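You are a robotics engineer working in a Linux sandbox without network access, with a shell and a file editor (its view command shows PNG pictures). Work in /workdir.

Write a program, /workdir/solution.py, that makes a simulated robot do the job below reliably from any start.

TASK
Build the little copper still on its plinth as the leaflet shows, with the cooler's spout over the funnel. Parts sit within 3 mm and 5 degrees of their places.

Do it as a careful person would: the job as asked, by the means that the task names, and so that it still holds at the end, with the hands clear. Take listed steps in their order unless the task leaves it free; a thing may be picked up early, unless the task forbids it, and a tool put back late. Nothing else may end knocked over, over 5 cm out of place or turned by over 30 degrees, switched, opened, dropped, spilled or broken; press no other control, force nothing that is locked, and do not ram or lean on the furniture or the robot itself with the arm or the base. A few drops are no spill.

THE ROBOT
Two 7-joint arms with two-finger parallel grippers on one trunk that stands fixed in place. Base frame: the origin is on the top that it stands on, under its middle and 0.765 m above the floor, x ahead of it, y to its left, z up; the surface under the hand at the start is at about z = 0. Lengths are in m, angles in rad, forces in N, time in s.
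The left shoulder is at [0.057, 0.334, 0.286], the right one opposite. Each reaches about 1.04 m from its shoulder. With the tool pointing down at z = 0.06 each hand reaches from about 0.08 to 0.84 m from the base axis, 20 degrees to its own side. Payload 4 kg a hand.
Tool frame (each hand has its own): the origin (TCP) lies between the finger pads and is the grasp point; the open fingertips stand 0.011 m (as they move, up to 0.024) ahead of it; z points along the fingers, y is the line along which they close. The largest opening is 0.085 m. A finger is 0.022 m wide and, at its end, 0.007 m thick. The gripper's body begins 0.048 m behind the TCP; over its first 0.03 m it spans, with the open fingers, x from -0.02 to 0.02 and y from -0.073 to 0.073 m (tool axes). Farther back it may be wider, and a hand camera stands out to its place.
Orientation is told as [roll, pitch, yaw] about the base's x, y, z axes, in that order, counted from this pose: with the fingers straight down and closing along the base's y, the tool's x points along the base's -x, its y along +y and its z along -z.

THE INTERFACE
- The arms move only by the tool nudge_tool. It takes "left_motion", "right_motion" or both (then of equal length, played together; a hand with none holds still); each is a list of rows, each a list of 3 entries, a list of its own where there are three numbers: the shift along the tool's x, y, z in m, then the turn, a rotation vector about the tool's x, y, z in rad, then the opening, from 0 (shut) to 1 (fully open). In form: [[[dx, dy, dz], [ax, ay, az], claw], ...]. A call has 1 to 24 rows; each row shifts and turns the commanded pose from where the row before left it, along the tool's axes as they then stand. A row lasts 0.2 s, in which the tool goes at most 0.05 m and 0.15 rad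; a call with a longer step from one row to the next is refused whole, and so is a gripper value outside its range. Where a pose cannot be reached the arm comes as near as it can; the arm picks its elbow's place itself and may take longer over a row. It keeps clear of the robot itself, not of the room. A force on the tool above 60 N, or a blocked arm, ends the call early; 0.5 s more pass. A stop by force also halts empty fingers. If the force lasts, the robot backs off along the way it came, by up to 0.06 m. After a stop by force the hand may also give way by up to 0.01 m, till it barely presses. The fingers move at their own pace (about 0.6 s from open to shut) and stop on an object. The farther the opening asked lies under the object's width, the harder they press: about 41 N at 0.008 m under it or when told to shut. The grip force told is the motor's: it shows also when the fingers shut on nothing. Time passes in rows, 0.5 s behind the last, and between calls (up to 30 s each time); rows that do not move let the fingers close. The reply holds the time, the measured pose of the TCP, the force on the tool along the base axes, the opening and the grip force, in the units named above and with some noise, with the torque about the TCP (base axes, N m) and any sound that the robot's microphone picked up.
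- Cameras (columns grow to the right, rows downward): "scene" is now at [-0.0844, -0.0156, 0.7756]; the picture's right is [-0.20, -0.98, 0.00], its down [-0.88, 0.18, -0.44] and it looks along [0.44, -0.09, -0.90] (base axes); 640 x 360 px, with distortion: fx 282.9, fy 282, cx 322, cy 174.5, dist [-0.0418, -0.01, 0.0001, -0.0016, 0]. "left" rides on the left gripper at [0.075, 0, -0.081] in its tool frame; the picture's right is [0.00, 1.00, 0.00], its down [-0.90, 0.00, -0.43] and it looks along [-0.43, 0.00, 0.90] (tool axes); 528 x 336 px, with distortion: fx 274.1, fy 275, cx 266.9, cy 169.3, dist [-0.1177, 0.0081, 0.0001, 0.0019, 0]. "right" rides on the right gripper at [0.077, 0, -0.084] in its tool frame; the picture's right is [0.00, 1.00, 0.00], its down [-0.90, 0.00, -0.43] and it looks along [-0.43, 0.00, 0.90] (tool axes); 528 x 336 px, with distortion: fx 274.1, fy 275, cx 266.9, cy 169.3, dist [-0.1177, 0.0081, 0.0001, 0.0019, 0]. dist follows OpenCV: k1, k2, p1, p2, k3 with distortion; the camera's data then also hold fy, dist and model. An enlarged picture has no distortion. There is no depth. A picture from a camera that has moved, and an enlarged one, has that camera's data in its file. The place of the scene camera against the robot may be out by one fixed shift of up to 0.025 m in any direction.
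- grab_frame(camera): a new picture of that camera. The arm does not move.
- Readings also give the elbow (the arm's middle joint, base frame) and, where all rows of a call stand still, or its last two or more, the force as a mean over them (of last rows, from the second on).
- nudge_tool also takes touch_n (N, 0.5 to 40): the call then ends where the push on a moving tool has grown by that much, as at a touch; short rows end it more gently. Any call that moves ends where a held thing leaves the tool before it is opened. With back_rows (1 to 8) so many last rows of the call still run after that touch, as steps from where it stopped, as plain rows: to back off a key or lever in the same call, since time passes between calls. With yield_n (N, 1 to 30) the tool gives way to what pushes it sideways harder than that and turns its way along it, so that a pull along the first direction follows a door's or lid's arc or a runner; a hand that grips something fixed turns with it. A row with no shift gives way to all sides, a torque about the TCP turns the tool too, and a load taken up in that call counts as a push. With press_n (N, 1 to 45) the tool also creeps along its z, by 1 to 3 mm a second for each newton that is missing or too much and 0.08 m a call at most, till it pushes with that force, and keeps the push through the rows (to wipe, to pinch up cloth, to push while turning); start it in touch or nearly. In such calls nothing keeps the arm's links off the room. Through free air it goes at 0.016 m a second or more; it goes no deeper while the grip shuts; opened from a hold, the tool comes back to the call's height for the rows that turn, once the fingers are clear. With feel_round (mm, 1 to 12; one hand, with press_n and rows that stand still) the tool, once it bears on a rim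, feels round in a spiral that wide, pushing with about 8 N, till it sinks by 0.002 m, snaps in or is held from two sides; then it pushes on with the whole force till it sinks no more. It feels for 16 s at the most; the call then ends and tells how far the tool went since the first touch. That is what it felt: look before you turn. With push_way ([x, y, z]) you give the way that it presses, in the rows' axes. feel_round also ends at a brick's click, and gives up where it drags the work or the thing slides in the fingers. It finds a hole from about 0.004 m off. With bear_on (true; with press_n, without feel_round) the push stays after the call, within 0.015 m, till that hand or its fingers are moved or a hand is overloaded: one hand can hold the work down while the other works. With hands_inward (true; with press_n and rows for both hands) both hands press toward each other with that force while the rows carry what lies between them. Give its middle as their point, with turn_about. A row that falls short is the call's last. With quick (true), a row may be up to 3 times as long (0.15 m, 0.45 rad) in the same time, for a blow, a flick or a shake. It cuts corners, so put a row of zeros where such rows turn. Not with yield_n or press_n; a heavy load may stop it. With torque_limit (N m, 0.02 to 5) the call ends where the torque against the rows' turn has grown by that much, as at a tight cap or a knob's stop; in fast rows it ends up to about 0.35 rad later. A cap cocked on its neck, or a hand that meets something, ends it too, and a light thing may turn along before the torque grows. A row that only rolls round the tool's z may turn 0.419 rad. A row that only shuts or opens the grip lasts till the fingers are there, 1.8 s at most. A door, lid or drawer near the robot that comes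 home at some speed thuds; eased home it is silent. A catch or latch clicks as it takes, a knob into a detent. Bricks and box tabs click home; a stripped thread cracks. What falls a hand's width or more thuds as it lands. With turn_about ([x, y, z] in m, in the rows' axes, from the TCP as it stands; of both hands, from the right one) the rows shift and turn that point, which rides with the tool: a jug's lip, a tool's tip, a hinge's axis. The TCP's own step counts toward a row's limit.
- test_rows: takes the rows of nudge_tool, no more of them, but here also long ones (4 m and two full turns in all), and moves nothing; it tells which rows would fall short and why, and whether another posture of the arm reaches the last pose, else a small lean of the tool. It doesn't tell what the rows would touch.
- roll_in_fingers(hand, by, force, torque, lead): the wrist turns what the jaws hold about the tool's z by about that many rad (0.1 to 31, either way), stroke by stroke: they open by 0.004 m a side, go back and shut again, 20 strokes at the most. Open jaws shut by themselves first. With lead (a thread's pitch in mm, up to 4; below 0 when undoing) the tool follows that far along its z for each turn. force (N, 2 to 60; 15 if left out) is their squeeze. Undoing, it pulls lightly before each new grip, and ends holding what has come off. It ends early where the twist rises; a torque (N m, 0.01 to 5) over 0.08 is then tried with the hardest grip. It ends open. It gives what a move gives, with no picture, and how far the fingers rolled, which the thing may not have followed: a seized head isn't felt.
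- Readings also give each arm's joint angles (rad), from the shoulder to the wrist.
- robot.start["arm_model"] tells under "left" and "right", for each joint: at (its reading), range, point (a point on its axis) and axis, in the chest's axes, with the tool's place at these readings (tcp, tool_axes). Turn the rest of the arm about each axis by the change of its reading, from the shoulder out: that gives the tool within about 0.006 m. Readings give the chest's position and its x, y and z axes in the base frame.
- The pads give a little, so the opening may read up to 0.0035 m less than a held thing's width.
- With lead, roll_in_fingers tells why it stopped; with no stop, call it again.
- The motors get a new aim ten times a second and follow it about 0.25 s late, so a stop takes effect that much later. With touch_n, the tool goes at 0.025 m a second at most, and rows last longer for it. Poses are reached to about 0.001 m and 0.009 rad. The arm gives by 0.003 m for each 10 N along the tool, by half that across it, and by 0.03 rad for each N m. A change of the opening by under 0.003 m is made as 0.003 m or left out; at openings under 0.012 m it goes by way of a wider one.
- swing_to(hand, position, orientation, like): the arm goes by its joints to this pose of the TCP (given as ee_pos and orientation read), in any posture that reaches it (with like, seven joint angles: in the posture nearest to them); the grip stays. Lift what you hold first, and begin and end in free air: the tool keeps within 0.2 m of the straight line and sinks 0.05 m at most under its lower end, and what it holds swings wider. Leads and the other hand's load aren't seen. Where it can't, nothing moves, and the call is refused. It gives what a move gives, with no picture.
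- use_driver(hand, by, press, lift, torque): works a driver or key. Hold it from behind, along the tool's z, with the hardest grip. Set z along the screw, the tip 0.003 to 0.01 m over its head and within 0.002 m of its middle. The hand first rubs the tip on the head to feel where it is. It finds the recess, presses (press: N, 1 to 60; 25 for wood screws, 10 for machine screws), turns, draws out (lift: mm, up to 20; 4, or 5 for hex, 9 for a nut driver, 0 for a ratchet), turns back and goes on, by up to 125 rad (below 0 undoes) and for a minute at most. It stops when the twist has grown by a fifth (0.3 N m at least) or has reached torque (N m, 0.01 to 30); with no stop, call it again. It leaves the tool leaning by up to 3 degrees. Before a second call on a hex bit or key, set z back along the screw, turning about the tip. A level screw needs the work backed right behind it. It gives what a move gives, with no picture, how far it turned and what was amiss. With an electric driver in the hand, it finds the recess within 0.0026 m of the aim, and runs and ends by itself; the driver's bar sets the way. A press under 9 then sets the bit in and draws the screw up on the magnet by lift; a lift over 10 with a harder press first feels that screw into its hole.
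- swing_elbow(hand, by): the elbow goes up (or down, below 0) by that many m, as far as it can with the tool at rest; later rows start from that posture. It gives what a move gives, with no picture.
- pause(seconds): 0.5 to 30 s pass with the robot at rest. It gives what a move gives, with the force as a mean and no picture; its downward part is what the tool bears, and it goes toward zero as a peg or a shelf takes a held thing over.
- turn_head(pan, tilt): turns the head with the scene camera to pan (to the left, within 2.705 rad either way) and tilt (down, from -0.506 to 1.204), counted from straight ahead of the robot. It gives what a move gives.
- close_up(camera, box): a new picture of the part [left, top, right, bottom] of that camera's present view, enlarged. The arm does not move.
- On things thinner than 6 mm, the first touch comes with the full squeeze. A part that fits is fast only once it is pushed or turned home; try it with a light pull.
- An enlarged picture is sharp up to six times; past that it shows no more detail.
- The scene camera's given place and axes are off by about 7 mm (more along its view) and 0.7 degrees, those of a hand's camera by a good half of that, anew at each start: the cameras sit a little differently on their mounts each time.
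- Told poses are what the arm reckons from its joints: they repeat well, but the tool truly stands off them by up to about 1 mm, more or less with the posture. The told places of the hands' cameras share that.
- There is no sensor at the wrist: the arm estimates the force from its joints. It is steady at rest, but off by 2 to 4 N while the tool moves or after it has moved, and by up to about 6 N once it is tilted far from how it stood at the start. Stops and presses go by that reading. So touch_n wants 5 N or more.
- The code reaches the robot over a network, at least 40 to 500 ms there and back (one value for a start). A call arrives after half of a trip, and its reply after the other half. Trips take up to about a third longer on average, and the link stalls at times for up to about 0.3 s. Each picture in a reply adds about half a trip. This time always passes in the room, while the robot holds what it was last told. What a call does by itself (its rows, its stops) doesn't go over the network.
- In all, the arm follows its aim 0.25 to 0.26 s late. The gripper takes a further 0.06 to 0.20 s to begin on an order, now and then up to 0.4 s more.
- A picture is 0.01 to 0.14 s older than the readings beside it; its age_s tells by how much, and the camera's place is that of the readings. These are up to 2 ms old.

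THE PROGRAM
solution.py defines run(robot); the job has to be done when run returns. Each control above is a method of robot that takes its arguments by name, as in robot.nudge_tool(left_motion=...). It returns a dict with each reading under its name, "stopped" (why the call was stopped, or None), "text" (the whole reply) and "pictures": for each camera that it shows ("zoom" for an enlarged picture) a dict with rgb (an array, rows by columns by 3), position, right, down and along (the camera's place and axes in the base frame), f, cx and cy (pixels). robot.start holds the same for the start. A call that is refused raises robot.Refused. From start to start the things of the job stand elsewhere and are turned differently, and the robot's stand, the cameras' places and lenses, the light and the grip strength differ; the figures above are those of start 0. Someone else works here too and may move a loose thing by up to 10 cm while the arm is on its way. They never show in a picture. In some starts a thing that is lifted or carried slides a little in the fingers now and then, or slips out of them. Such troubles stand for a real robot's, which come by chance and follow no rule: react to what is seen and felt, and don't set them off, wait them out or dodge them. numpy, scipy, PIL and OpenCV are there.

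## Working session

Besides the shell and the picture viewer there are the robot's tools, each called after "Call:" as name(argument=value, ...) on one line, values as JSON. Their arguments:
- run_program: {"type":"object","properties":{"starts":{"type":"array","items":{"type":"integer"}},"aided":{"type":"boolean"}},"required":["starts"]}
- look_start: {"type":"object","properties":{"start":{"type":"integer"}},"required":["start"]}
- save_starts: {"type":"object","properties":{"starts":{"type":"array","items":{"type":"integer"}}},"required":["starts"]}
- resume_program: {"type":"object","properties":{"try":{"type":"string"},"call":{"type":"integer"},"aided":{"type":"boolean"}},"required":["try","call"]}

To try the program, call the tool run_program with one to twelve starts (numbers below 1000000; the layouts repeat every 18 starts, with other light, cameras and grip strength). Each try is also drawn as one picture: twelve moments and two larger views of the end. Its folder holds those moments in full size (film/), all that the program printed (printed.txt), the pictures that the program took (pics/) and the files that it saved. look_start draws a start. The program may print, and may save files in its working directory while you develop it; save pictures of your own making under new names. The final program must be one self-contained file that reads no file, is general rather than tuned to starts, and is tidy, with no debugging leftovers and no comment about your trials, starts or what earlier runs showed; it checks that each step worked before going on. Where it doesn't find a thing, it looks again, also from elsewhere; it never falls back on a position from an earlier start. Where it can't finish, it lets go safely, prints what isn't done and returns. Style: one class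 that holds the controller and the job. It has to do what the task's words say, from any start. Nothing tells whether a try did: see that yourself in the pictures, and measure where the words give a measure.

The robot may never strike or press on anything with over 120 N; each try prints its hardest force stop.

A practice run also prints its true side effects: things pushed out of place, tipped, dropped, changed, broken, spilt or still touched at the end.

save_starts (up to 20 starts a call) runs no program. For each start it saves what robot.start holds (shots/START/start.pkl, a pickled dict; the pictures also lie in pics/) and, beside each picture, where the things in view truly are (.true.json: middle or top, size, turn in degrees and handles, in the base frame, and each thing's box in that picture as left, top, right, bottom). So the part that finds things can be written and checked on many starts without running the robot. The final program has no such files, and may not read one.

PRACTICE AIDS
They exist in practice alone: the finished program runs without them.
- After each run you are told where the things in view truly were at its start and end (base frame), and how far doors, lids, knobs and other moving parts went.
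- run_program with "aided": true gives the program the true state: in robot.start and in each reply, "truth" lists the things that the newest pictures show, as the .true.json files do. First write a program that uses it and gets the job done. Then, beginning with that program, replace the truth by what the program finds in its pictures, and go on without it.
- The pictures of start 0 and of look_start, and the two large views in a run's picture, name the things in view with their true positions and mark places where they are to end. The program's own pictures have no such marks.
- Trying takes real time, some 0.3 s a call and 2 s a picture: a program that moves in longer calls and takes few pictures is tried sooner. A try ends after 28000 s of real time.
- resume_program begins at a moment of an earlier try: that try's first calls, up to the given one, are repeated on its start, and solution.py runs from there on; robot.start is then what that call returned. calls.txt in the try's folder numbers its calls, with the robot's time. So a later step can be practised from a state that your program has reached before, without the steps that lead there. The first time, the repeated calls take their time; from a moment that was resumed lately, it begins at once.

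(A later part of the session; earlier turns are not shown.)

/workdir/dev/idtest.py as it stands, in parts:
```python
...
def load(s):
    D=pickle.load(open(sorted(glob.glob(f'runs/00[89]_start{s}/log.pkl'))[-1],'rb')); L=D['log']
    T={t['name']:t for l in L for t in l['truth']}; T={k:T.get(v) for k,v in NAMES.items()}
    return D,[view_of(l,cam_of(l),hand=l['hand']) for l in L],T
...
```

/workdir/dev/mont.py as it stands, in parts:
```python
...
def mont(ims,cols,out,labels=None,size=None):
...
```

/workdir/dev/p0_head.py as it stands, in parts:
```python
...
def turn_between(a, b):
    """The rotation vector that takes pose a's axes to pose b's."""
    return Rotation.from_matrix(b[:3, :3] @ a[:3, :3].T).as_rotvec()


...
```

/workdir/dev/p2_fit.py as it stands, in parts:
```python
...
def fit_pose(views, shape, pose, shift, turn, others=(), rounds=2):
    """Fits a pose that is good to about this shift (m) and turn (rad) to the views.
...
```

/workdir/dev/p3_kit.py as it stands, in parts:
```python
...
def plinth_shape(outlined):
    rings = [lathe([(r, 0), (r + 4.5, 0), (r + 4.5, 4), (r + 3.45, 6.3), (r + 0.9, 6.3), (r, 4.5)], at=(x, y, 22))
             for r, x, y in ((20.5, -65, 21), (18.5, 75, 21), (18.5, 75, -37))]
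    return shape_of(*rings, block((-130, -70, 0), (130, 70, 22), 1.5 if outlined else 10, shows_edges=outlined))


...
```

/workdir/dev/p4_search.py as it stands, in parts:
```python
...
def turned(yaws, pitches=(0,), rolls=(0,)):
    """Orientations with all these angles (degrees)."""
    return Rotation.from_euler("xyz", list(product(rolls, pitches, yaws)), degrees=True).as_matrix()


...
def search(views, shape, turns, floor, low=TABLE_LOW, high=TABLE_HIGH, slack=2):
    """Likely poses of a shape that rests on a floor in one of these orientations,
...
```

```bash
cd /workdir && cat dev/p4_search.py dev/p5_arm.py dev/p6_plan.py
```

```text
# ------------------------------------------------------------------ search
# Templates of a shape's edges are slid over the pictures, each laid onto one
# level plane, a tile of the table at a time.

CELL, TILE = 2 * MM, 16
TABLE_LOW, TABLE_HIGH = np.array([0.04, -0.54]), np.array([0.62, 0.54])
BINS, TEMPLATE_POINTS, SIGHT_STEP = 8, 72, 10 * DEG


def edge_response(view):
    """For each pixel and direction, how much more than by chance an edge runs close by."""
    if view.response is None:
        xx, xy, yy = np.moveaxis(view.tensor, -1, 0)
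        angle, slope = 0.5 * np.arctan2(2 * xy, xx - yy), np.sqrt(0.5 * (xx + yy + np.hypot(xx - yy, 2 * xy)))
        rows, columns = np.indices(slope.shape, np.float32)
        beside = [cv2.remap(slope, columns + k * np.cos(angle), rows + k * np.sin(angle), cv2.INTER_LINEAR) for k in (-1, 1)]
        strength = (slope >= np.maximum(*beside)) * slope ** 2 / (slope ** 2 + (2 * EDGE_CONTRAST) ** 2)
        layers = []
        for k in range(BINS):
            match = strength * np.sin(angle - k * np.pi / BINS).astype(np.float32) ** 16
            near = cv2.GaussianBlur(cv2.dilate(match, np.ones((3, 3))), (0, 0), 1.0)
            layers.append(near - cv2.blur(near, (31, 31)))
        view.response = np.array(layers)
    return view.response


def templates(shape, eyes):
    """Samples of the shape's edges (point, tangent) for eyes given from its centre."""
    def template(polar, azimuth):
        if (polar, azimuth) not in shape.templates:
            if shape.round and azimuth:
                found = template(polar, 0) @ spun(azimuth * SIGHT_STEP)[:3, :3].T
            else:
                sight = Rotation.from_euler("yz", [polar * SIGHT_STEP + 0.01, azimuth * SIGHT_STEP]).apply(UP)
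                found = np.stack(visible_edges(shape, shape.centre + 0.35 * sight), axis=1)
                found = np.resize(found[np.random.default_rng(0).permutation(len(found))], (TEMPLATE_POINTS, 2, 3))
            shape.templates[polar, azimuth] = found
        return shape.templates[polar, azimuth]

    steps = np.c_[angle_between(eyes, UP), np.arctan2(eyes[:, 1], eyes[:, 0]) % (2 * np.pi)] / SIGHT_STEP
    return np.array([template(*key) for key in np.round(steps).astype(int).tolist()])


def tilted(tilts):
    """Orientations with these tilts (degrees) toward all sides."""
    angles = [(tilt, way) for tilt in tilts for way in np.linspace(0, 360, 1 + int(26 * np.sin(tilt * DEG)), endpoint=False)]
    return Rotation.from_euler("yz", angles, degrees=True).as_matrix()


def turned(yaws, pitches=(0,), rolls=(0,)):
    """Orientations with all these angles (degrees)."""
    return Rotation.from_euler("xyz", list(product(rolls, pitches, yaws)), degrees=True).as_matrix()


def likely_turns(name, fallen):
    if name == "pipe":
        return turned(range(0, 360, 8), (-12, 0, 12), (-90, -65, 65, 90)) if fallen else turned(range(0, 360, 5))
    return tilted(range(0, 181, 15) if fallen else (0, 13, 26))


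def search(views, shape, turns, floor, low=TABLE_LOW, high=TABLE_HIGH, slack=2):
    """Likely poses of a shape that rests on a floor in one of these orientations,
    the best first. Each picture may disagree by slack cells."""
    heights = floor - ((shape.skin - shape.centre) @ turns[:, 2].T).min(axis=0)
    plane, span, border = heights.mean(), TILE + 2 * slack, int(shape.reach / CELL) + 50
    tiles = np.ceil((high - low) / (CELL * TILE)).astype(int)
    origin = low - CELL * (border + slack)
    cells = origin + CELL * np.moveaxis(np.indices(tiles * TILE + 2 * border + span), 0, -1)
    sums = {}
    for view in views:
        pixels = project(view, np.dstack([cells, np.full(cells.shape[:2], plane)]))[0].astype(np.float32)
        flat = np.array([100 * cv2.remap(layer, pixels, None, cv2.INTER_LINEAR) for layer in edge_response(view)], np.int16)
        windows = np.lib.stride_tricks.sliding_window_view(flat, (span, span), axis=(1, 2))
        eye = view.camera[:3, 3]
        for tile in np.ndindex(*tiles):
            middle = low + CELL * (TILE * np.array(tile) + (TILE - 1) / 2)
            pixel, depth = project(view, np.r_[middle, plane])
            if not in_frame(view, pixel, -0.7 * view.f * shape.reach / depth):
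                continue
            centres = np.c_[np.tile(middle, (len(turns), 1)), heights]
            edges = templates(shape, np.einsum("nij,ni->nj", turns, eye - centres))
            points = (edges[:, :, 0] - shape.centre) @ turns.transpose(0, 2, 1) + centres[:, None]
            seen = project(view, points)[0]
            along = project(view, points + 1e-4 * edges[:, :, 1] @ turns.transpose(0, 2, 1))[0] - seen
            layer = np.round(np.arctan2(along[..., 1], along[..., 0]) * BINS / np.pi).astype(int) % BINS
            ground = eye[:2] + (points[..., :2] - eye[:2]) * (eye[2] - plane) / np.maximum(eye[2] - points[..., 2:], 0.01)
            at = np.clip(np.round((ground - origin) / CELL - (span - 1) / 2).astype(int), 0, np.array(windows.shape[1:3]) - 1)
            score = windows[layer, at[..., 0], at[..., 1]].sum(axis=1, dtype=np.int16)
            loose = cv2.dilate(score.reshape(-1, span), np.ones((2 * slack + 1,) * 2)).reshape(score.shape)
            score = (0.8 * loose + 0.2 * score).astype(np.float32)[:, slack:slack + TILE, slack:slack + TILE]
            total, count = sums.get(tile, (0, TEMPLATE_POINTS))
            sums[tile] = total + score, count + in_frame(view, seen).sum(axis=1)

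    found = []
    for tile, (total, count) in sums.items():
        score = total.max(axis=(1, 2)) / (100 * count)
        for k in np.argsort(-score)[:3]:
            place = low + CELL * (TILE * np.array(tile) + np.unravel_index(total[k].argmax(), (TILE, TILE)))
            pose = np.eye(4)
            pose[:3] = np.c_[turns[k], np.r_[place, heights[k]] - turns[k] @ shape.centre]
            found.append(Record(pose=pose, score=score[k]))
    return sorted(found, key=lambda f: -f.score)


def distinct(shape, guesses, count):
    """The first few guesses that differ in place or in direction."""
    kept = []
    for guess in guesses:
        if all(np.linalg.norm(to_world(guess.pose, shape.centre) - to_world(k.pose, shape.centre)) > 0.012
               or angle_between(guess.pose[:3, 2], k.pose[:3, 2]) > 30 * DEG for k in kept):
            kept.append(guess)
        if len(kept) == count or guess.score < 0.6 * guesses[0].score:
            break
    return kept


def strike_out(view, shape, pose):
    """Keeps later searches off the edges that a known thing accounts for."""
    mask = np.zeros(view.size[::-1], np.uint8)
    points = to_world(pose, shape.skin) if shape.grips else expected_edges(view, shape, pose)[0]
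    pixels, depth = project(view, points)
    for pixel, radius in zip(np.clip(pixels, -1000, 2000).astype(int).tolist(), 3.5 * MM * view.f / depth):
        cv2.circle(mask, pixel, int(min(radius, 20) + 1), 1, -1)
    edge_response(view)[:, mask > 0] = 0


def best_yaw(views, shape, pose):
    """The pose spun about its own axis to where the spout or the winding is seen."""
    def support(yaw):
        evidence = gather_evidence(views, shape, pose @ spun(yaw), (), 2 * MM)
        return nearest_edges(evidence, 0 * evidence.scale, 0.8 * MM)[1].mean() if evidence else 0

    return pose @ spun(max(np.arange(0, 360, 6) * DEG, key=support))

# ---------------------------------------------------------- arms and hands

HANDS = ("left", "right")
SIDE = {"left": 1.0, "right": -1.0}
SHOULDER = np.array([0.06, 0.33, 0.286])
UPPER_ARM, FOREARM, WRIST_TO_TCP = 0.421, 0.314, 0.3095
SWIVEL = 30 * DEG
FINGERS_DOWN = np.diag([-1.0, 1.0, -1.0])
MAX_OPENING = 0.085
ROW_SHIFT, ROW_TURN, CALL_ROWS = 0.04, 0.14, 24


def tool_pose(position, roll=0.0, pitch=0.0, yaw=0.0):
    pose = pose_of(position)
    pose[:3, :3] = Rotation.from_euler("xyz", [roll, pitch, yaw]).as_matrix() @ FINGERS_DOWN
    return pose


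def for_hand(hand, poses):
    """Mirrors tool poses of the left hand to this hand, or back."""
    mirror = np.diag([1, SIDE[hand], 1, 1])
    return mirror @ poses @ mirror


def wrist_joints(hand, poses, swivel):
    """The last four joint angles for stacked tool poses, with the elbow swung out this far."""
    def signed(a, b, axis):
        return np.arctan2(np.sum(np.cross(a, b) * axis, axis=1), np.sum(a * b, axis=1))

    poses = for_hand(hand, poses)
    tool = poses[:, :3, 2]
    wrist = poses[:, :3, 3] - WRIST_TO_TCP * tool - SHOULDER
    span, way = np.linalg.norm(wrist, axis=1, keepdims=True), unit(wrist)
    ahead = np.clip((span ** 2 + UPPER_ARM ** 2 - FOREARM ** 2) / (2 * span * UPPER_ARM), -0.9999, 0.9999)
    over = unit(UP - way * way[:, 2:])
    upper = ahead * way + np.sqrt(1 - ahead ** 2) * (np.cos(swivel) * over + np.sin(swivel) * np.cross(over, way))
    fore = unit(wrist - UPPER_ARM * upper)
    axis4, axis6 = unit(np.cross(upper, fore)), unit(np.cross(fore, tool))
    return (angle_between(upper, fore), signed(axis4, axis6, fore), angle_between(fore, tool),
            signed(axis6, -poses[:, :3, 1], tool))


def joint_room(hand, poses):
    """How far (rad) stacked tool poses keep from joint limits and from stretched joints."""
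    rooms = []
    for swivel in (0, SWIVEL):
        q4, q5, q6, q7 = wrist_joints(hand, poses, swivel)
        rooms += [4 * (2.5 - q4), q4 - 0.5, 2.6 - np.abs(q5), 2 * (q6 - 0.2), 1.95 - q6, 3.0 - np.abs(q7)]
    return np.min(rooms, axis=0)


def tip_ahead(opening):
    """How far the fingertips stand ahead of the TCP; they swing on links."""
    return np.sqrt(0.057 ** 2 - (opening / 2 - 0.005) ** 2) - 0.0325


@cache
def hand_shape(opening):
    """The gripper with its camera and wrist in the tool's frame, and the room that each skin point needs."""
    y, tip = opening / 2 / MM, tip_ahead(opening) / MM
    knuckle = -62 - 25 * (y / 42.5) ** 1.3
    finger = [((-7.5, y, tip - 4), (7.5, y + 7, tip), 4), ((-11, y, tip - 38), (11, y + 7, tip - 3), 6),
              ((-7, y + 7, tip - 38), (7, y + 13.5, tip - 7), 8), ((-15, y, tip - 50), (15, y + 16, tip - 38), 11),
              ((-15, y + 8, tip - 62), (15, y + 34, tip - 44), 14), ((-14, 30, knuckle - 7), (14, max(66, y + 31), tip - 62), 20)]
    other = [((a[0], -b[1], a[2]), (b[0], -a[1], b[2]), step) for a, b, step in finger]
    body = [((-20, -41, -98), (20, 41, -48), 17), ((-55, -13, -118), (-32, 13, -82), 20),
            ((65, -15, -115), (99, 15, -86), 16), ((35, -54, -168), (80, 54, -140), 30)]
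    blocks = [block(a, b, step, shows_edges=False) for a, b, step in finger + other + body]
    wrist = [[0.042 * np.cos(a), 0.042 * np.sin(a), z] for z in np.arange(-0.1, -0.37, -0.025) for a in np.arange(10) * np.pi / 5]
    skin = np.vstack([b.skin for b in blocks] + [wrist])
    room = np.interp(skin[:, 2] / MM, [-150, tip - 45, tip - 15], [12 * MM, 5 * MM, 1.5 * MM])
    return Record(skin=skin, room=room, fingers=[shape_of(*blocks[:6]), shape_of(*blocks[6:12]), shape_of(blocks[12])])


def straight(start, end, step=ROW_SHIFT):
    """Poses on the straight way from one pose to another, without the first."""
    shift, turn = end[:3, 3] - start[:3, 3], turn_between(start, end)
    count = int(max(np.linalg.norm(shift) / step, np.linalg.norm(turn) / ROW_TURN)) + 1
    return np.array([twisted(start, np.r_[shift, turn] * k / count, start[:3, 3]) for k in range(1, count + 1)])


def sweep(hand, start, end):
    """Poses from start to end with the wrist going round the shoulder, and the
    tool spinning the way that its last joint allows."""
    axis = np.cross(start[:3, 2], end[:3, 2])
    lean = unit(axis) * angle_between(start[:3, 2], end[:3, 2])
    spin = turn_between(pose_of(turn=lean) @ start, end) @ end[:3, 2]
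    shoulder = SHOULDER * [1, SIDE[hand], 0]
    wrists = [(p[:3, 3] - WRIST_TO_TCP * p[:3, 2] - shoulder) @ [1, 1j, 0] for p in (start, end)]
    ways = []
    for total in (spin, spin - np.copysign(2 * np.pi, spin)):
        count = 1 + int(max(1.3 * np.linalg.norm(end[:3, 3] - start[:3, 3]) / ROW_SHIFT,
                            np.hypot(np.linalg.norm(lean), total) / (0.95 * ROW_TURN)))
        share = np.linspace(0, 1, count + 1)
        poses = np.array([pose_of(turn=lean * s) @ start @ spun(total * s) for s in share])
        wrist = np.interp(share, [0, 1], np.abs(wrists)) * np.exp(1j * np.interp(share, [0, 1], np.angle(wrists)))
        poses[:, :3, 3] = np.c_[wrist.real, wrist.imag, share] + shoulder + WRIST_TO_TCP * poses[:, :3, 2]
        poses[:, 2, 3] = np.interp(share, [0, 1], [start[2, 3], end[2, 3]])
        ways.append((np.abs(np.diff(wrist_joints(hand, poses, SWIVEL)[3])).max() > np.pi, poses[1:]))
    return min(ways, key=lambda way: way[0])[1]


def rows_along(start, path, claw):
    """The rows of nudge_tool that lead through a path of poses."""
    rows = []
    for pose in path:
        step = np.linalg.inv(start) @ pose
        rows.append([step[:3, 3].tolist(), Rotation.from_matrix(step[:3, :3]).as_rotvec().tolist(), claw])
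        start = pose
    return rows


# ---------------------------------------------------------------- planning

HOME = tool_pose((0.33, 0.42, 0.34), yaw=90 * DEG)
HOME_JOINTS = [-0.6, 0.15, -0.35, 1.85, 0.05, 1.3, 1.8]
PILLAR = shape_of(lathe([(0, 0), (55, 0), (55, 700), (0, 700)]))
PILLARS = [(PILLAR, pose_of(foot)) for foot in ((0.06, 0.33, 0), (0.06, -0.33, 0), (-0.03, 0, 0))]
IDLE_HAND = shape_of(block((-60, -80, -340), (100, 80, 15), 40))
STAND_OFF, SPARE, RELEASE_SPARE, COMFORT = 0.07, (16 * MM, 9 * MM), 8 * MM, 8 * MM


def gaps_to(obstacles, points, room):
    """For stacked sets of points, how much more than their room they keep from each obstacle."""
    low, high = points.min(axis=(0, 1)), points.max(axis=(0, 1))
    gaps = np.ones((len(obstacles), len(points)))
    for gap, (shape, pose) in zip(gaps, obstacles):
        centre = to_world(pose, shape.centre)
        if np.linalg.norm(centre - np.clip(centre, low, high)) < shape.reach + 0.03:
            local = to_local(pose, points)
            near = np.all(np.abs(local - shape.centre) < shape.high - shape.centre + 0.03, axis=-1)
            distance = np.ones(near.shape)
            distance[near] = distance_to(shape, local[near])
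            gap[:] = (distance - room).min(axis=1)
    return gaps


def crowding(poses, skin, room, obstacles):
    """A cost for stacked poses of a skin that grows as it nears the table or a
    thing, and is infinite where it lacks its room."""
    points = to_world(poses, skin)
    gaps = np.vstack([(points[..., 2] - room).min(axis=1), gaps_to(obstacles, points, room)])
    return np.where(gaps < 0, np.inf, np.maximum(1 - gaps / COMFORT, 0) ** 2).sum(axis=0)


def crowding_along(poses, opening, ways, lengths, obstacles, cost):
    """Adds to a cost the worst crowding of the hand as it draws away from each pose."""
    hand, worst = hand_shape(opening), np.zeros(len(poses))
    for length in lengths:
        left = np.isfinite(cost + worst)
        if left.any():
            there = shifted(poses, ways * length)[left]
            worst[left] = np.maximum(worst[left], crowding(there, hand.skin, hand.room, obstacles))
    return cost + worst


def posture_cost(hand, poses, way, length):
    """A cost for tool poses that lean or that come near the arm's limits, there or further along a way."""
    room = np.minimum(joint_room(hand, poses), joint_room(hand, shifted(poses, way * length)))
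    lean = angle_between(poses[:, :3, 2], -UP)
    return np.where((room > 0.08) & (lean < 100 * DEG), 0.8 * (lean / (45 * DEG)) ** 1.5 + 2 * np.maximum(0.35 - room, 0), np.inf)


@cache
def grips_of(name):
    """The ways to hold a part. Each has tool poses in the part's frame, spun
    about the held cylinder, with costs that favour a long line of contact."""
    shape, grips = SHAPES[name], []
    spins = getattr(shape, "grip_frame", np.eye(4)) @ np.array([spun(a) for a in np.arange(0, 360, 15) * DEG])
    for rank, (foot, top, radius) in enumerate(np.array(shape.grips) * MM):
        heights = np.linspace(top - 4.5 * MM, foot + 4.5 * MM, 1 + int((top - foot) / (14 * MM)))
        line, width = UP * np.linspace(foot, top, 40)[:, None], 2 * radius
        tip = tip_ahead(width)
        for height, depth, lean in product(heights, (2.7, 4.5, 7.5, 11), range(-135, 136, 15)):
            base = tool_pose(UP * height, pitch=lean * DEG) @ pose_of(UP * (depth * MM - tip))
            x, _, z = to_local(base, line).T
            contact = (top - foot) * np.mean((np.abs(x) < 10.5 * MM) & (z < tip) & (z > tip - 35 * MM))
            if contact < 6 * MM or (depth < 4 and lean and top - foot > 10 * MM):
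                continue
            poses = spins @ base
            trial = poses[:1] if shape.round else poses
            gaps = [gaps_to([(shape, np.eye(4))], to_world(shifted(trial, -trial[:, :3, 2] * back), hand.skin), hand.room * share)
                    for hand, share, back in [(hand_shape(width + 3 * MM), 0.2, 0)]
                    + [(hand_shape(width + SPARE[1]), 0.6, back) for back in np.arange(0, STAND_OFF, 0.01)]]
            cost = 0.3 * rank + 0.6 * max(1 - contact / (16 * MM), 0) + 0.06 * max(7.5 - depth, 0)
            cost = np.where(np.min(gaps, axis=(0, 1)) > 0, cost, np.inf) * np.ones(len(poses))
            if np.isfinite(cost).any():
                grips.append(Record(poses=poses, width=width, cost=cost))
    return grips


def way_out(shape, pose, parts):
    """The direction in which a part comes free of the others: straight up, unless one overhangs it."""
    def scraping(way):
        points = to_world(np.array([shifted(pose, way * length) for length in np.arange(4, 70, 6) * MM]), shape.skin)
        return np.maximum(-gaps_to(parts, points, 0.5 * MM).min(axis=1), 0).sum() + 5 * MM * (1 - way[2]) ** 0.5

    return min(tilted((0, 25, 50))[:, :, 2], key=scraping)


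def plan_carry(name, pose, goals, rise, obstacles):
    """The best hand and grip to take a part from its pose to one of the goals,
    onto which it is lowered by rise; None if there is none."""
    shape = SHAPES[name]
    way = way_out(shape, pose, [(s, p) for s, p in obstacles if s.grips])
    pairing = 0 if shape.round else np.where(np.eye(24), 0, np.inf)
    options = []
    for hand, grip in product([h for h in HANDS if SIDE[h] * pose[1, 3] > -0.1], grips_of(name)):
        picks = pose @ grip.poses
        taking = grip.cost + posture_cost(hand, picks, -picks[:, :3, 2], STAND_OFF) + (SIDE[hand] * pose[1, 3] < 0) * 0.3
        for goal in goals if np.isfinite(taking).any() else ():
            places = goal @ grip.poses
            spin = [wrist_joints(hand, poses, 0)[3] for poses in (picks, places)]
            between = pairing + 0.05 * np.abs(spin[0][:, None] - spin[1]) + 0.02 * np.abs(spin[1])
            putting = posture_cost(hand, places, UP, rise + 0.05)
            options.append(((taking[:, None] + between + putting).min(), hand, grip, goal, taking, between, putting))

    best = Record(cost=np.inf)
    for bound, hand, grip, goal, taking, between, putting in sorted(options, key=lambda option: option[0]):
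        if bound >= best.cost - 0.05:
            break
        picks, places = pose @ grip.poses, goal @ grip.poses
        putting = np.where((taking[:, None] + between + putting).min(axis=0) < best.cost, putting, np.inf)
        putting = crowding_along(places, grip.width, UP, np.linspace(0, rise, 4), obstacles, putting)
        putting = crowding_along(places, grip.width + RELEASE_SPARE, -places[:, :3, 2], (0, 0.015, 0.035, STAND_OFF), obstacles, putting)
        taking = np.where((taking[:, None] + between + putting).min(axis=1) < best.cost, taking, np.inf)
        taking = crowding_along(picks, grip.width, way, (0, 0.012, 0.03, 0.05), obstacles, taking)
        for rank, spare in enumerate(SPARE):
            opening = min(grip.width + spare, MAX_OPENING)
            total = between + putting + 0.4 * rank + crowding_along(
                picks, opening, -picks[:, :3, 2], (0, 0.01, 0.022, 0.036, 0.052, STAND_OFF), obstacles, taking)[:, None]
            if total.min() < best.cost:
                i, j = np.unravel_index(total.argmin(), total.shape)
                best = Record(cost=total.min(), name=name, hand=hand, width=grip.width, opening=opening, way=way, rise=rise,
                              grip=grip.poses[i], goal=goal, place=places[j])
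    return best if np.isfinite(best.cost) else None


def plan_route(hand, start, end, opening, load, obstacles):
    """The lowest free path between two tool poses: up, across and down. The
    load holds points of a carried part in the tool's frame. None if there is none."""
    shape = hand_shape(opening)
    skin, room = np.vstack([shape.skin, load]), np.r_[shape.room + 5 * MM, np.full(len(load), 9 * MM)]
    for height in np.arange(min(start[2, 3], end[2, 3]), 0.56, 0.02):
        first, last = (shifted(pose, UP * max(height - pose[2, 3], 0)) for pose in (start, end))
        if np.isinf(crowding(np.array([first, last]), skin, room, obstacles)).any():
            continue
        up, across, down = straight(start, first), sweep(hand, first, last), straight(last, end)
        fine = np.concatenate([straight(a, b, 0.015) for a, b in zip([first, *across], across)])
        ends = np.concatenate([straight(first, start, 0.015), straight(last, end, 0.015)])
        if (joint_room(hand, across).min() > min(0, joint_room(hand, start[None])[0] - 0.05)
                and np.isfinite(crowding(fine, skin, room, obstacles)).all()
                and np.isfinite(crowding(ends, shape.skin, 0.5 * shape.room, obstacles)).all()):
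            return [*([*up, first] if height > start[2, 3] else []), *across, *([last, *down] if height > end[2, 3] else [])]
    return None
```

```bash
cd /workdir && cat dev/core.py dev/idtest.py dev/e5.py dev/mont.py
```

```text
import glob,os
_d=os.path.dirname(os.path.abspath(__file__))
exec(''.join(open(f).read() for f in sorted(glob.glob(_d+'/p[0-9]_*.py'))))
np.set_printoptions(precision=4,suppress=True,linewidth=170)
def cam_of(l):
    T=np.eye(4); T[:3,:3]=Rotation.from_matrix(np.array([l['right'],l['down'],l['along']]).T).as_matrix(); T[:3,3]=l['position']; return T
def overlay(view,items,scale=1,others=()):
    im=cv2.resize(np.ascontiguousarray(view.rgb[:,:,::-1]),None,fx=scale,fy=scale,interpolation=cv2.INTER_CUBIC)
    for shape,pose in items:
        ev=gather_evidence([view],shape,pose,others,0.0012)
        if ev is None: continue
        w=nearest_edges(ev,np.zeros(len(ev.scale)),0.0003)[1]
        for (u,v),k in zip(project(view,ev.points)[0],w):
            cv2.circle(im,(int(((u+.5)*scale-.5)*16),int(((v+.5)*scale-.5)*16)),16,(0,255,0) if k>.4 else (255,0,255),-1,cv2.LINE_AA,4)
    return im
import sys; sys.path.insert(0,'dev')
from core import *; from mont import mont; import pickle,time,glob,os
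NAMES=dict(zip("lamp wick stove boiler seal column basket head flask funnel pedestal tub coil pipe thermometer plinth".split(),"spirit lamp,wick holder,still stove,still boiler,still seal ring,still column,lavender basket,still head,lavender water flask,tiny enamel funnel,cooler pedestal,little cooler tub,cooling coil,swan neck pipe,still thermometer,copper still plinth".split(',')))
def load(s):
    D=pickle.load(open(sorted(glob.glob(f'runs/00[89]_start{s}/log.pkl'))[-1],'rb')); L=D['log']
    T={t['name']:t for l in L for t in l['truth']}; T={k:T.get(v) for k,v in NAMES.items()}
    return D,[view_of(l,cam_of(l),hand=l['hand']) for l in L],T
def bbox_mid(sh,P):
    p=to_world(P,sh.skin); return (p.min(0)+p.max(0))/2
if __name__=='__main__':
  for s in map(int,sys.argv[1:]):
    D,V,T=load(s); t0=time.time()
    g=search(V[:7],SHAPES['plinth'],orientations([0],4),0,np.array([.18,-.2]),np.array([.42,.2]),slack=4)
    c,P,tr=calibrate(V,SHAPES['plinth'],g[0].pose)
    print('==',s,'plinth %.2f %.2f'%(g[0].score,g[9].score),g[0].pose[:2,3],P[:3,3]*1000,'%.1f'%(heading(P)/DEG),T['plinth']['centre'],T['plinth']['yaw'],'trust %.1f'%tr,'%.0fs'%(time.time()-t0))
    for h in c: print('    ',c[h][:3,3]*1000,turn_between(np.eye(4),c[h])*1000)
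    poses={'plinth':P}
    for n,lo,hi,turns in (('boiler tray',(.22,.1),(.4,.44),None),('cooler tray',(.22,-.44),(.4,-.1),None),('leaflet',(.48,-.2),(.68,.2),None)):
        turns=Rotation.from_euler('z',np.arange(-21,22,1.5)[:,None],degrees=True).as_matrix(); t0=time.time()
        g=search(V,SHAPES[n],turns,0,np.array(lo),np.array(hi)); r=fit_pose(V,SHAPES[n],g[0].pose,[.003,.003,.0003],[.001,.001,.02]); poses[n]=r.pose
        print('    ',n,'%.2f %.2f'%(g[0].score,r.support),r.pose[:3,3],'%.1f'%(heading(r.pose)/DEG),'%.0fs'%(time.time()-t0))
    pickle.dump((c,poses),open(f'/tmp/cal{s}.pkl','wb'))

import pickle,time
np.set_printoptions(precision=4,suppress=True,linewidth=170)
TOUR=[(.42,.36,25,0,.37),(.26,.31,20,8,.37),(.34,.06,-15,0,.35),(.29,.33,90,0,.37),(.22,.36,165,0,.37),(.40,.24,180,0,.37),(.28,.17,230,10,.35)]
CAL=[(175,0,.24),(85,-12,.27),(30,18,.24)]
HOME=tool_pose((0.33,0.42,0.34),yaw=90*DEG)
def run(robot):
    reading=robot.start; log=[]; t0=time.time()
    tool=lambda h: tool_pose(reading[h+'_ee_pos'],*reading[h+'_orientation'])
    aim={h:tool(h) for h in HANDS}; mount={}
    pl=np.array([t for t in robot.start['truth'] if 'plinth' in t['name']][0]['centre'])
    for h in HANDS:
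        l=robot.start['pictures'][h]; T=np.eye(4); T[:3,:3]=Rotation.from_matrix(np.array([l['right'],l['down'],l['along']]).T).as_matrix(); T[:3,3]=l['position']
        mount[h]=np.linalg.inv(tool(h))@T
    errs=[]
    def go(h,T):
        nonlocal reading
        p=sweep(h,aim[h],T); rows=rows_along(aim[h],[*p,T],1.0)
        for i in range(0,len(rows),24):
            reading=robot.nudge_tool(**{h+'_motion':rows[i:i+24]})
            if reading['stopped']: print(reading['stopped'])
        aim[h]=T; e=tool(h); errs.append(np.r_[e[:3,3]-T[:3,3],turn_between(T,e)]*1000)
        if np.abs(errs[-1][:3]).max()>2 or np.abs(errs[-1][3:]).max()>12: print('off',h,errs[-1],reading[h+'_joint angles']); aim[h]=e
    def look(h,c,yaw,pitch,dist,tag):
        T=for_hand(h,tool_pose((0,0,0),pitch=pitch*DEG,yaw=yaw*DEG)); go(h,shifted(T,c-to_world(T@mount[h],unit(np.array([0,-.2,1]))*dist)))
        r=robot.close_up(camera=h,box=[89,5,439,228]); z=r['pictures']['zoom']; z.update(tag=tag,hand=h,truth=r.get('truth'),tool=tool(h)); log.append(z)
    print([(aim[h][:3,3],reading[h+'_joint angles'][6]) for h in HANDS])
    go('right',for_hand('right',HOME))
    for h in HANDS:
        for x,y,*a in TOUR: look(h,np.array([x,y*SIDE[h],.02]),*a,'survey')
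        for a in CAL: look(h,pl+[.01,-.005,0],*a,'cal')
        if h=='left': go(h,for_hand(h,HOME))
    print('err mean',np.mean(errs,0),'sd',np.std(errs,0))
    pickle.dump(dict(log=log,mount=mount,lens={h:{k:v for k,v in robot.start['pictures'][h].items() if k!='rgb'} for h in HANDS}),open('log.pkl','wb')); print('real',time.time()-t0,reading['time'])
import sys,pickle,cv2,numpy as np
def mont(ims,cols,out,labels=None,size=None):
    H=max(i.shape[0] for i in ims); W=max(i.shape[1] for i in ims)
    rows=(len(ims)+cols-1)//cols
    M=np.zeros((rows*H,cols*W,3),np.uint8)
    for k,i in enumerate(ims):
        y,x=(k//cols)*H,(k%cols)*W
        M[y:y+i.shape[0],x:x+i.shape[1]]=i
        if labels: cv2.putText(M,str(labels[k]),(x+4,y+16),0,0.5,(0,255,255),1,cv2.LINE_AA)
    if size: M=cv2.resize(M,None,fx=size,fy=size,interpolation=cv2.INTER_AREA)
    cv2.imwrite(out,M)
if __name__=='__main__':
    L=pickle.load(open(sys.argv[1],'rb')); idx=eval(sys.argv[2]); cols=int(sys.argv[3])
    mont([L[i]['rgb'][:,:,::-1] for i in idx],cols,sys.argv[4] if len(sys.argv)>4 else '/tmp/a.png',[f"{i} {L[i]['tag']}" for i in idx])
```

```bash
cd /workdir && ls start0/pics runs runs/009_start12 && python - <<'E'
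import sys; sys.path.insert(0,'dev')
from mont import mont; import pickle,cv2
D=pickle.load(open('runs/009_start12/log.pkl','rb')); L=D['log']
mont([L[i]['rgb'][:,:,::-1] for i in (0,1,2,3,10,11,13,15,7)],3,'/tmp/a.png',[0,1,2,3,10,11,13,15,7])
E
```

```text
runs:
002_start5
003_start0
004_start14
005_start10
006_start1
007_start0
008_start2
008_start3
009_start11
009_start12
009_start13
009_start14
009_start15
009_start4
009_start5
009_start7
009_start8
009_start9

runs/009_start12:
calls.txt
film
film.png
log.pkl
pics
printed.txt
solution.py

start0/pics:
000_left.json
000_left.png
000_right.json
000_right.png
000_scene.json
000_scene.png
```

View /tmp/a.png

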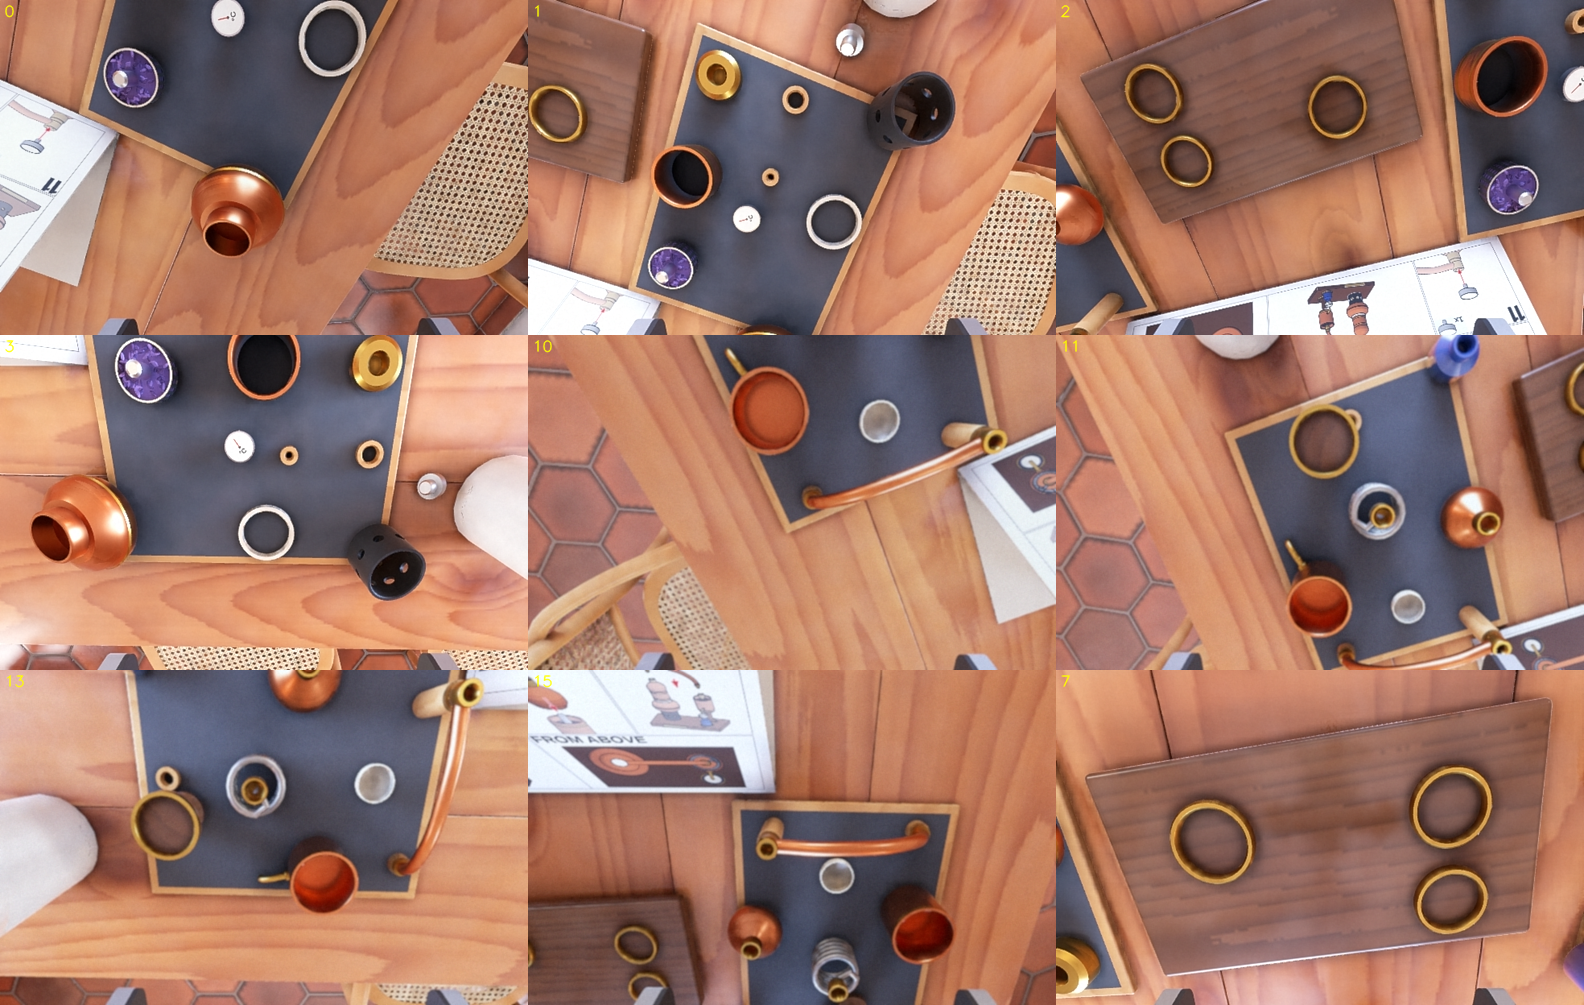

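```bash
cd /workdir && python - <<'E'
s=open('dev/idtest.py').read()
s=s.replace("search(V[:7],SHAPES['plinth'],orientations([0],4),0,","search(V[:7]+V[10:17],plinth_shape(True),turned(range(0,360,4)),0,")
s=s.replace("r=fit_pose(V,SHAPES[n],g[0].pose,[.003,.003,.0003],[.001,.001,.02]); poses[n]=r.pose","r=max([fit_pose(V,SHAPES[n],x.pose,[.005,.005,.0003],[.001,.001,.02]) for x in g[:3]],key=lambda r:r.support); poses[n]=r.pose")
s=s.replace("    for h in c: print('    ',c[h][:3,3]*1000,turn_between(np.eye(4),c[h])*1000)\n","")
open('dev/idtest.py','w').write(s)
E
export OMP_NUM_THREADS=1 OPENBLAS_NUM_THREADS=1
(python dev/idtest.py 2 3 4 5 7 8 > /tmp/o1.txt 2>&1 &  python dev/idtest.py 9 11 12 13 14 15 > /tmp/o2.txt 2>&1; wait); cat /tmp/o1.txt /tmp/o2.txt
```

```text
== 2 plinth 0.31 0.17 [0.274 0.   ] [275.9717   2.8675  -0.0295] -91.1 [0.275, 0.004, 0.015] -91.0 trust 11.4 9s
     boiler tray 0.23 0.50 [ 0.3107  0.2824 -0.0005] -1.1 3s
     cooler tray 0.27 0.57 [ 0.2998 -0.2783 -0.0001] -1.1 9s
     leaflet 0.30 0.74 [ 0.4488 -0.0025  0.0001] -0.0 3s
== 3 plinth 0.32 0.19 [ 0.274 -0.046] [276.1142 -46.1544  -0.0084] -91.0 [0.275, -0.046, 0.015] -91.0 trust 12.2 9s
     boiler tray 0.30 0.56 [ 0.3106  0.2333 -0.0004] -1.1 3s
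     cooler tray 0.26 0.56 [ 0.3002 -0.3272 -0.0002] -1.1 6s
     leaflet 0.28 0.75 [ 0.4493 -0.0518  0.    ] -0.1 2s
== 4 plinth 0.27 0.16 [ 0.274 -0.106] [ 278.4238 -108.8431   -0.0062] -88.7 [0.278, -0.109, 0.015] -89.0 trust 6.8 8s
     boiler tray 0.22 0.51 [ 0.3108  0.1836 -0.0003] -1.2 3s
     cooler tray 0.28 0.58 [ 0.2989 -0.3781  0.0002] -1.2 6s
     leaflet 0.27 0.79 [ 0.4491 -0.0926  0.0001] -0.1 2s
== 5 plinth 0.35 0.22 [0.274 0.02 ] [277.2241  18.19    -0.0555] -84.0 [0.277, 0.019, 0.015] -84.0 trust 11.1 9s
     boiler tray 0.33 0.63 [ 0.3148  0.3013 -0.0005] -0.5 3s
     cooler tray 0.27 0.61 [ 0.299  -0.278  -0.0005] -1.0 5s
     leaflet 0.26 0.75 [0.456  0.0179 0.    ] 0.6 3s
== 7 plinth 0.29 0.16 [ 0.274 -0.096] [275.1038 -95.9341  -0.0669] -91.2 [0.275, -0.096, 0.015] -91.0 trust 10.8 9s
     boiler tray 0.31 0.48 [ 0.3109  0.183  -0.0008] -1.4 3s
     cooler tray 0.27 0.61 [ 0.2983 -0.3767 -0.0004] -1.2 5s
     leaflet 0.31 0.75 [ 0.4478 -0.1021 -0.    ] -0.1 3s
== 8 plinth 0.34 0.20 [0.272 0.06 ] [273.145   60.0072   0.0365] -97.2 [0.274, 0.06, 0.015] -97.0 trust 10.4 9s
     boiler tray 0.28 0.51 [ 0.3251  0.3327 -0.0003] -0.2 3s
     cooler tray 0.27 0.55 [ 0.2975 -0.2265 -0.0003] -1.2 6s
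     leaflet 0.24 0.83 [ 0.4677  0.0502 -0.    ] 0.9 2s
== 9 plinth 0.34 0.18 [ 0.274 -0.098] [276.4192 -96.6479   0.0283] -91.1 [0.275, -0.096, 0.015] -91.0 trust 9.7 10s
     boiler tray 0.21 0.38 [ 0.3241  0.1908 -0.0001] 5.7 4s
     cooler tray 0.27 0.67 [ 0.3006 -0.3777 -0.0002] -1.1 9s
     leaflet 0.26 0.70 [ 0.495  -0.0756 -0.    ] 6.6 2s
== 11 plinth 0.37 0.17 [0.304 0.004] [303.657    2.3253  -0.0263] 71.6 [0.304, 0.002, 0.015] 71.0 trust 11.7 8s
     boiler tray 0.32 0.65 [ 0.3304  0.2807 -0.0002] -2.3 3s
     cooler tray 0.22 0.50 [ 0.2991 -0.2731 -0.0002] 1.2 5s
     leaflet 0.26 0.80 [ 0.4626 -0.0067  0.    ] -1.3 2s
== 12 plinth 0.34 0.18 [0.268 0.016] [268.8742  15.0445  -0.035 ] -86.7 [0.268, 0.015, 0.015] -87.0 trust 11.1 9s
     boiler tray 0.32 0.71 [ 0.311   0.2833 -0.0004] -1.2 3s
     cooler tray 0.23 0.42 [ 0.2995 -0.2763 -0.0002] -1.0 6s
     leaflet 0.27 0.81 [ 0.4487 -0.0013 -0.0001] -0.2 2s
== 13 plinth 0.31 0.20 [0.274 0.054] [275.8003  53.6908  -0.0527] -91.2 [0.275, 0.054, 0.015] -91.0 trust 11.6 12s
     boiler tray 0.29 0.58 [ 0.3109  0.3326 -0.0006] -1.2 4s
     cooler tray 0.24 0.51 [ 0.2985 -0.2217 -0.0002] 1.1 6s
     leaflet 0.27 0.73 [ 0.4489  0.048  -0.0001] -0.1 2s
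== 14 plinth 0.29 0.16 [0.274 0.004] [280.3106   9.89    -0.0246] -89.8 [0.281, 0.01, 0.015] -90.0 trust 11.1 8s
     boiler tray 0.30 0.59 [ 0.3291  0.2969 -0.0004] 3.4 3s
     cooler tray 0.24 0.54 [ 0.2976 -0.2773 -0.0003] -1.2 6s
     leaflet 0.23 0.77 [ 0.4889  0.0241 -0.0001] 4.3 1s
== 15 plinth 0.32 0.18 [ 0.326 -0.002] [327.3437   0.3184  -0.0383] -104.7 [0.327, 0.001, 0.015] -105.0 trust 11.4 8s
     boiler tray 0.18 0.49 [ 0.3102  0.2833 -0.0005] -1.3 3s
     cooler tray 0.28 0.61 [ 0.2985 -0.2772 -0.0005] -1.2 5s
     leaflet 0.29 0.82 [ 0.448  -0.0019  0.    ] -0.2 3s
```

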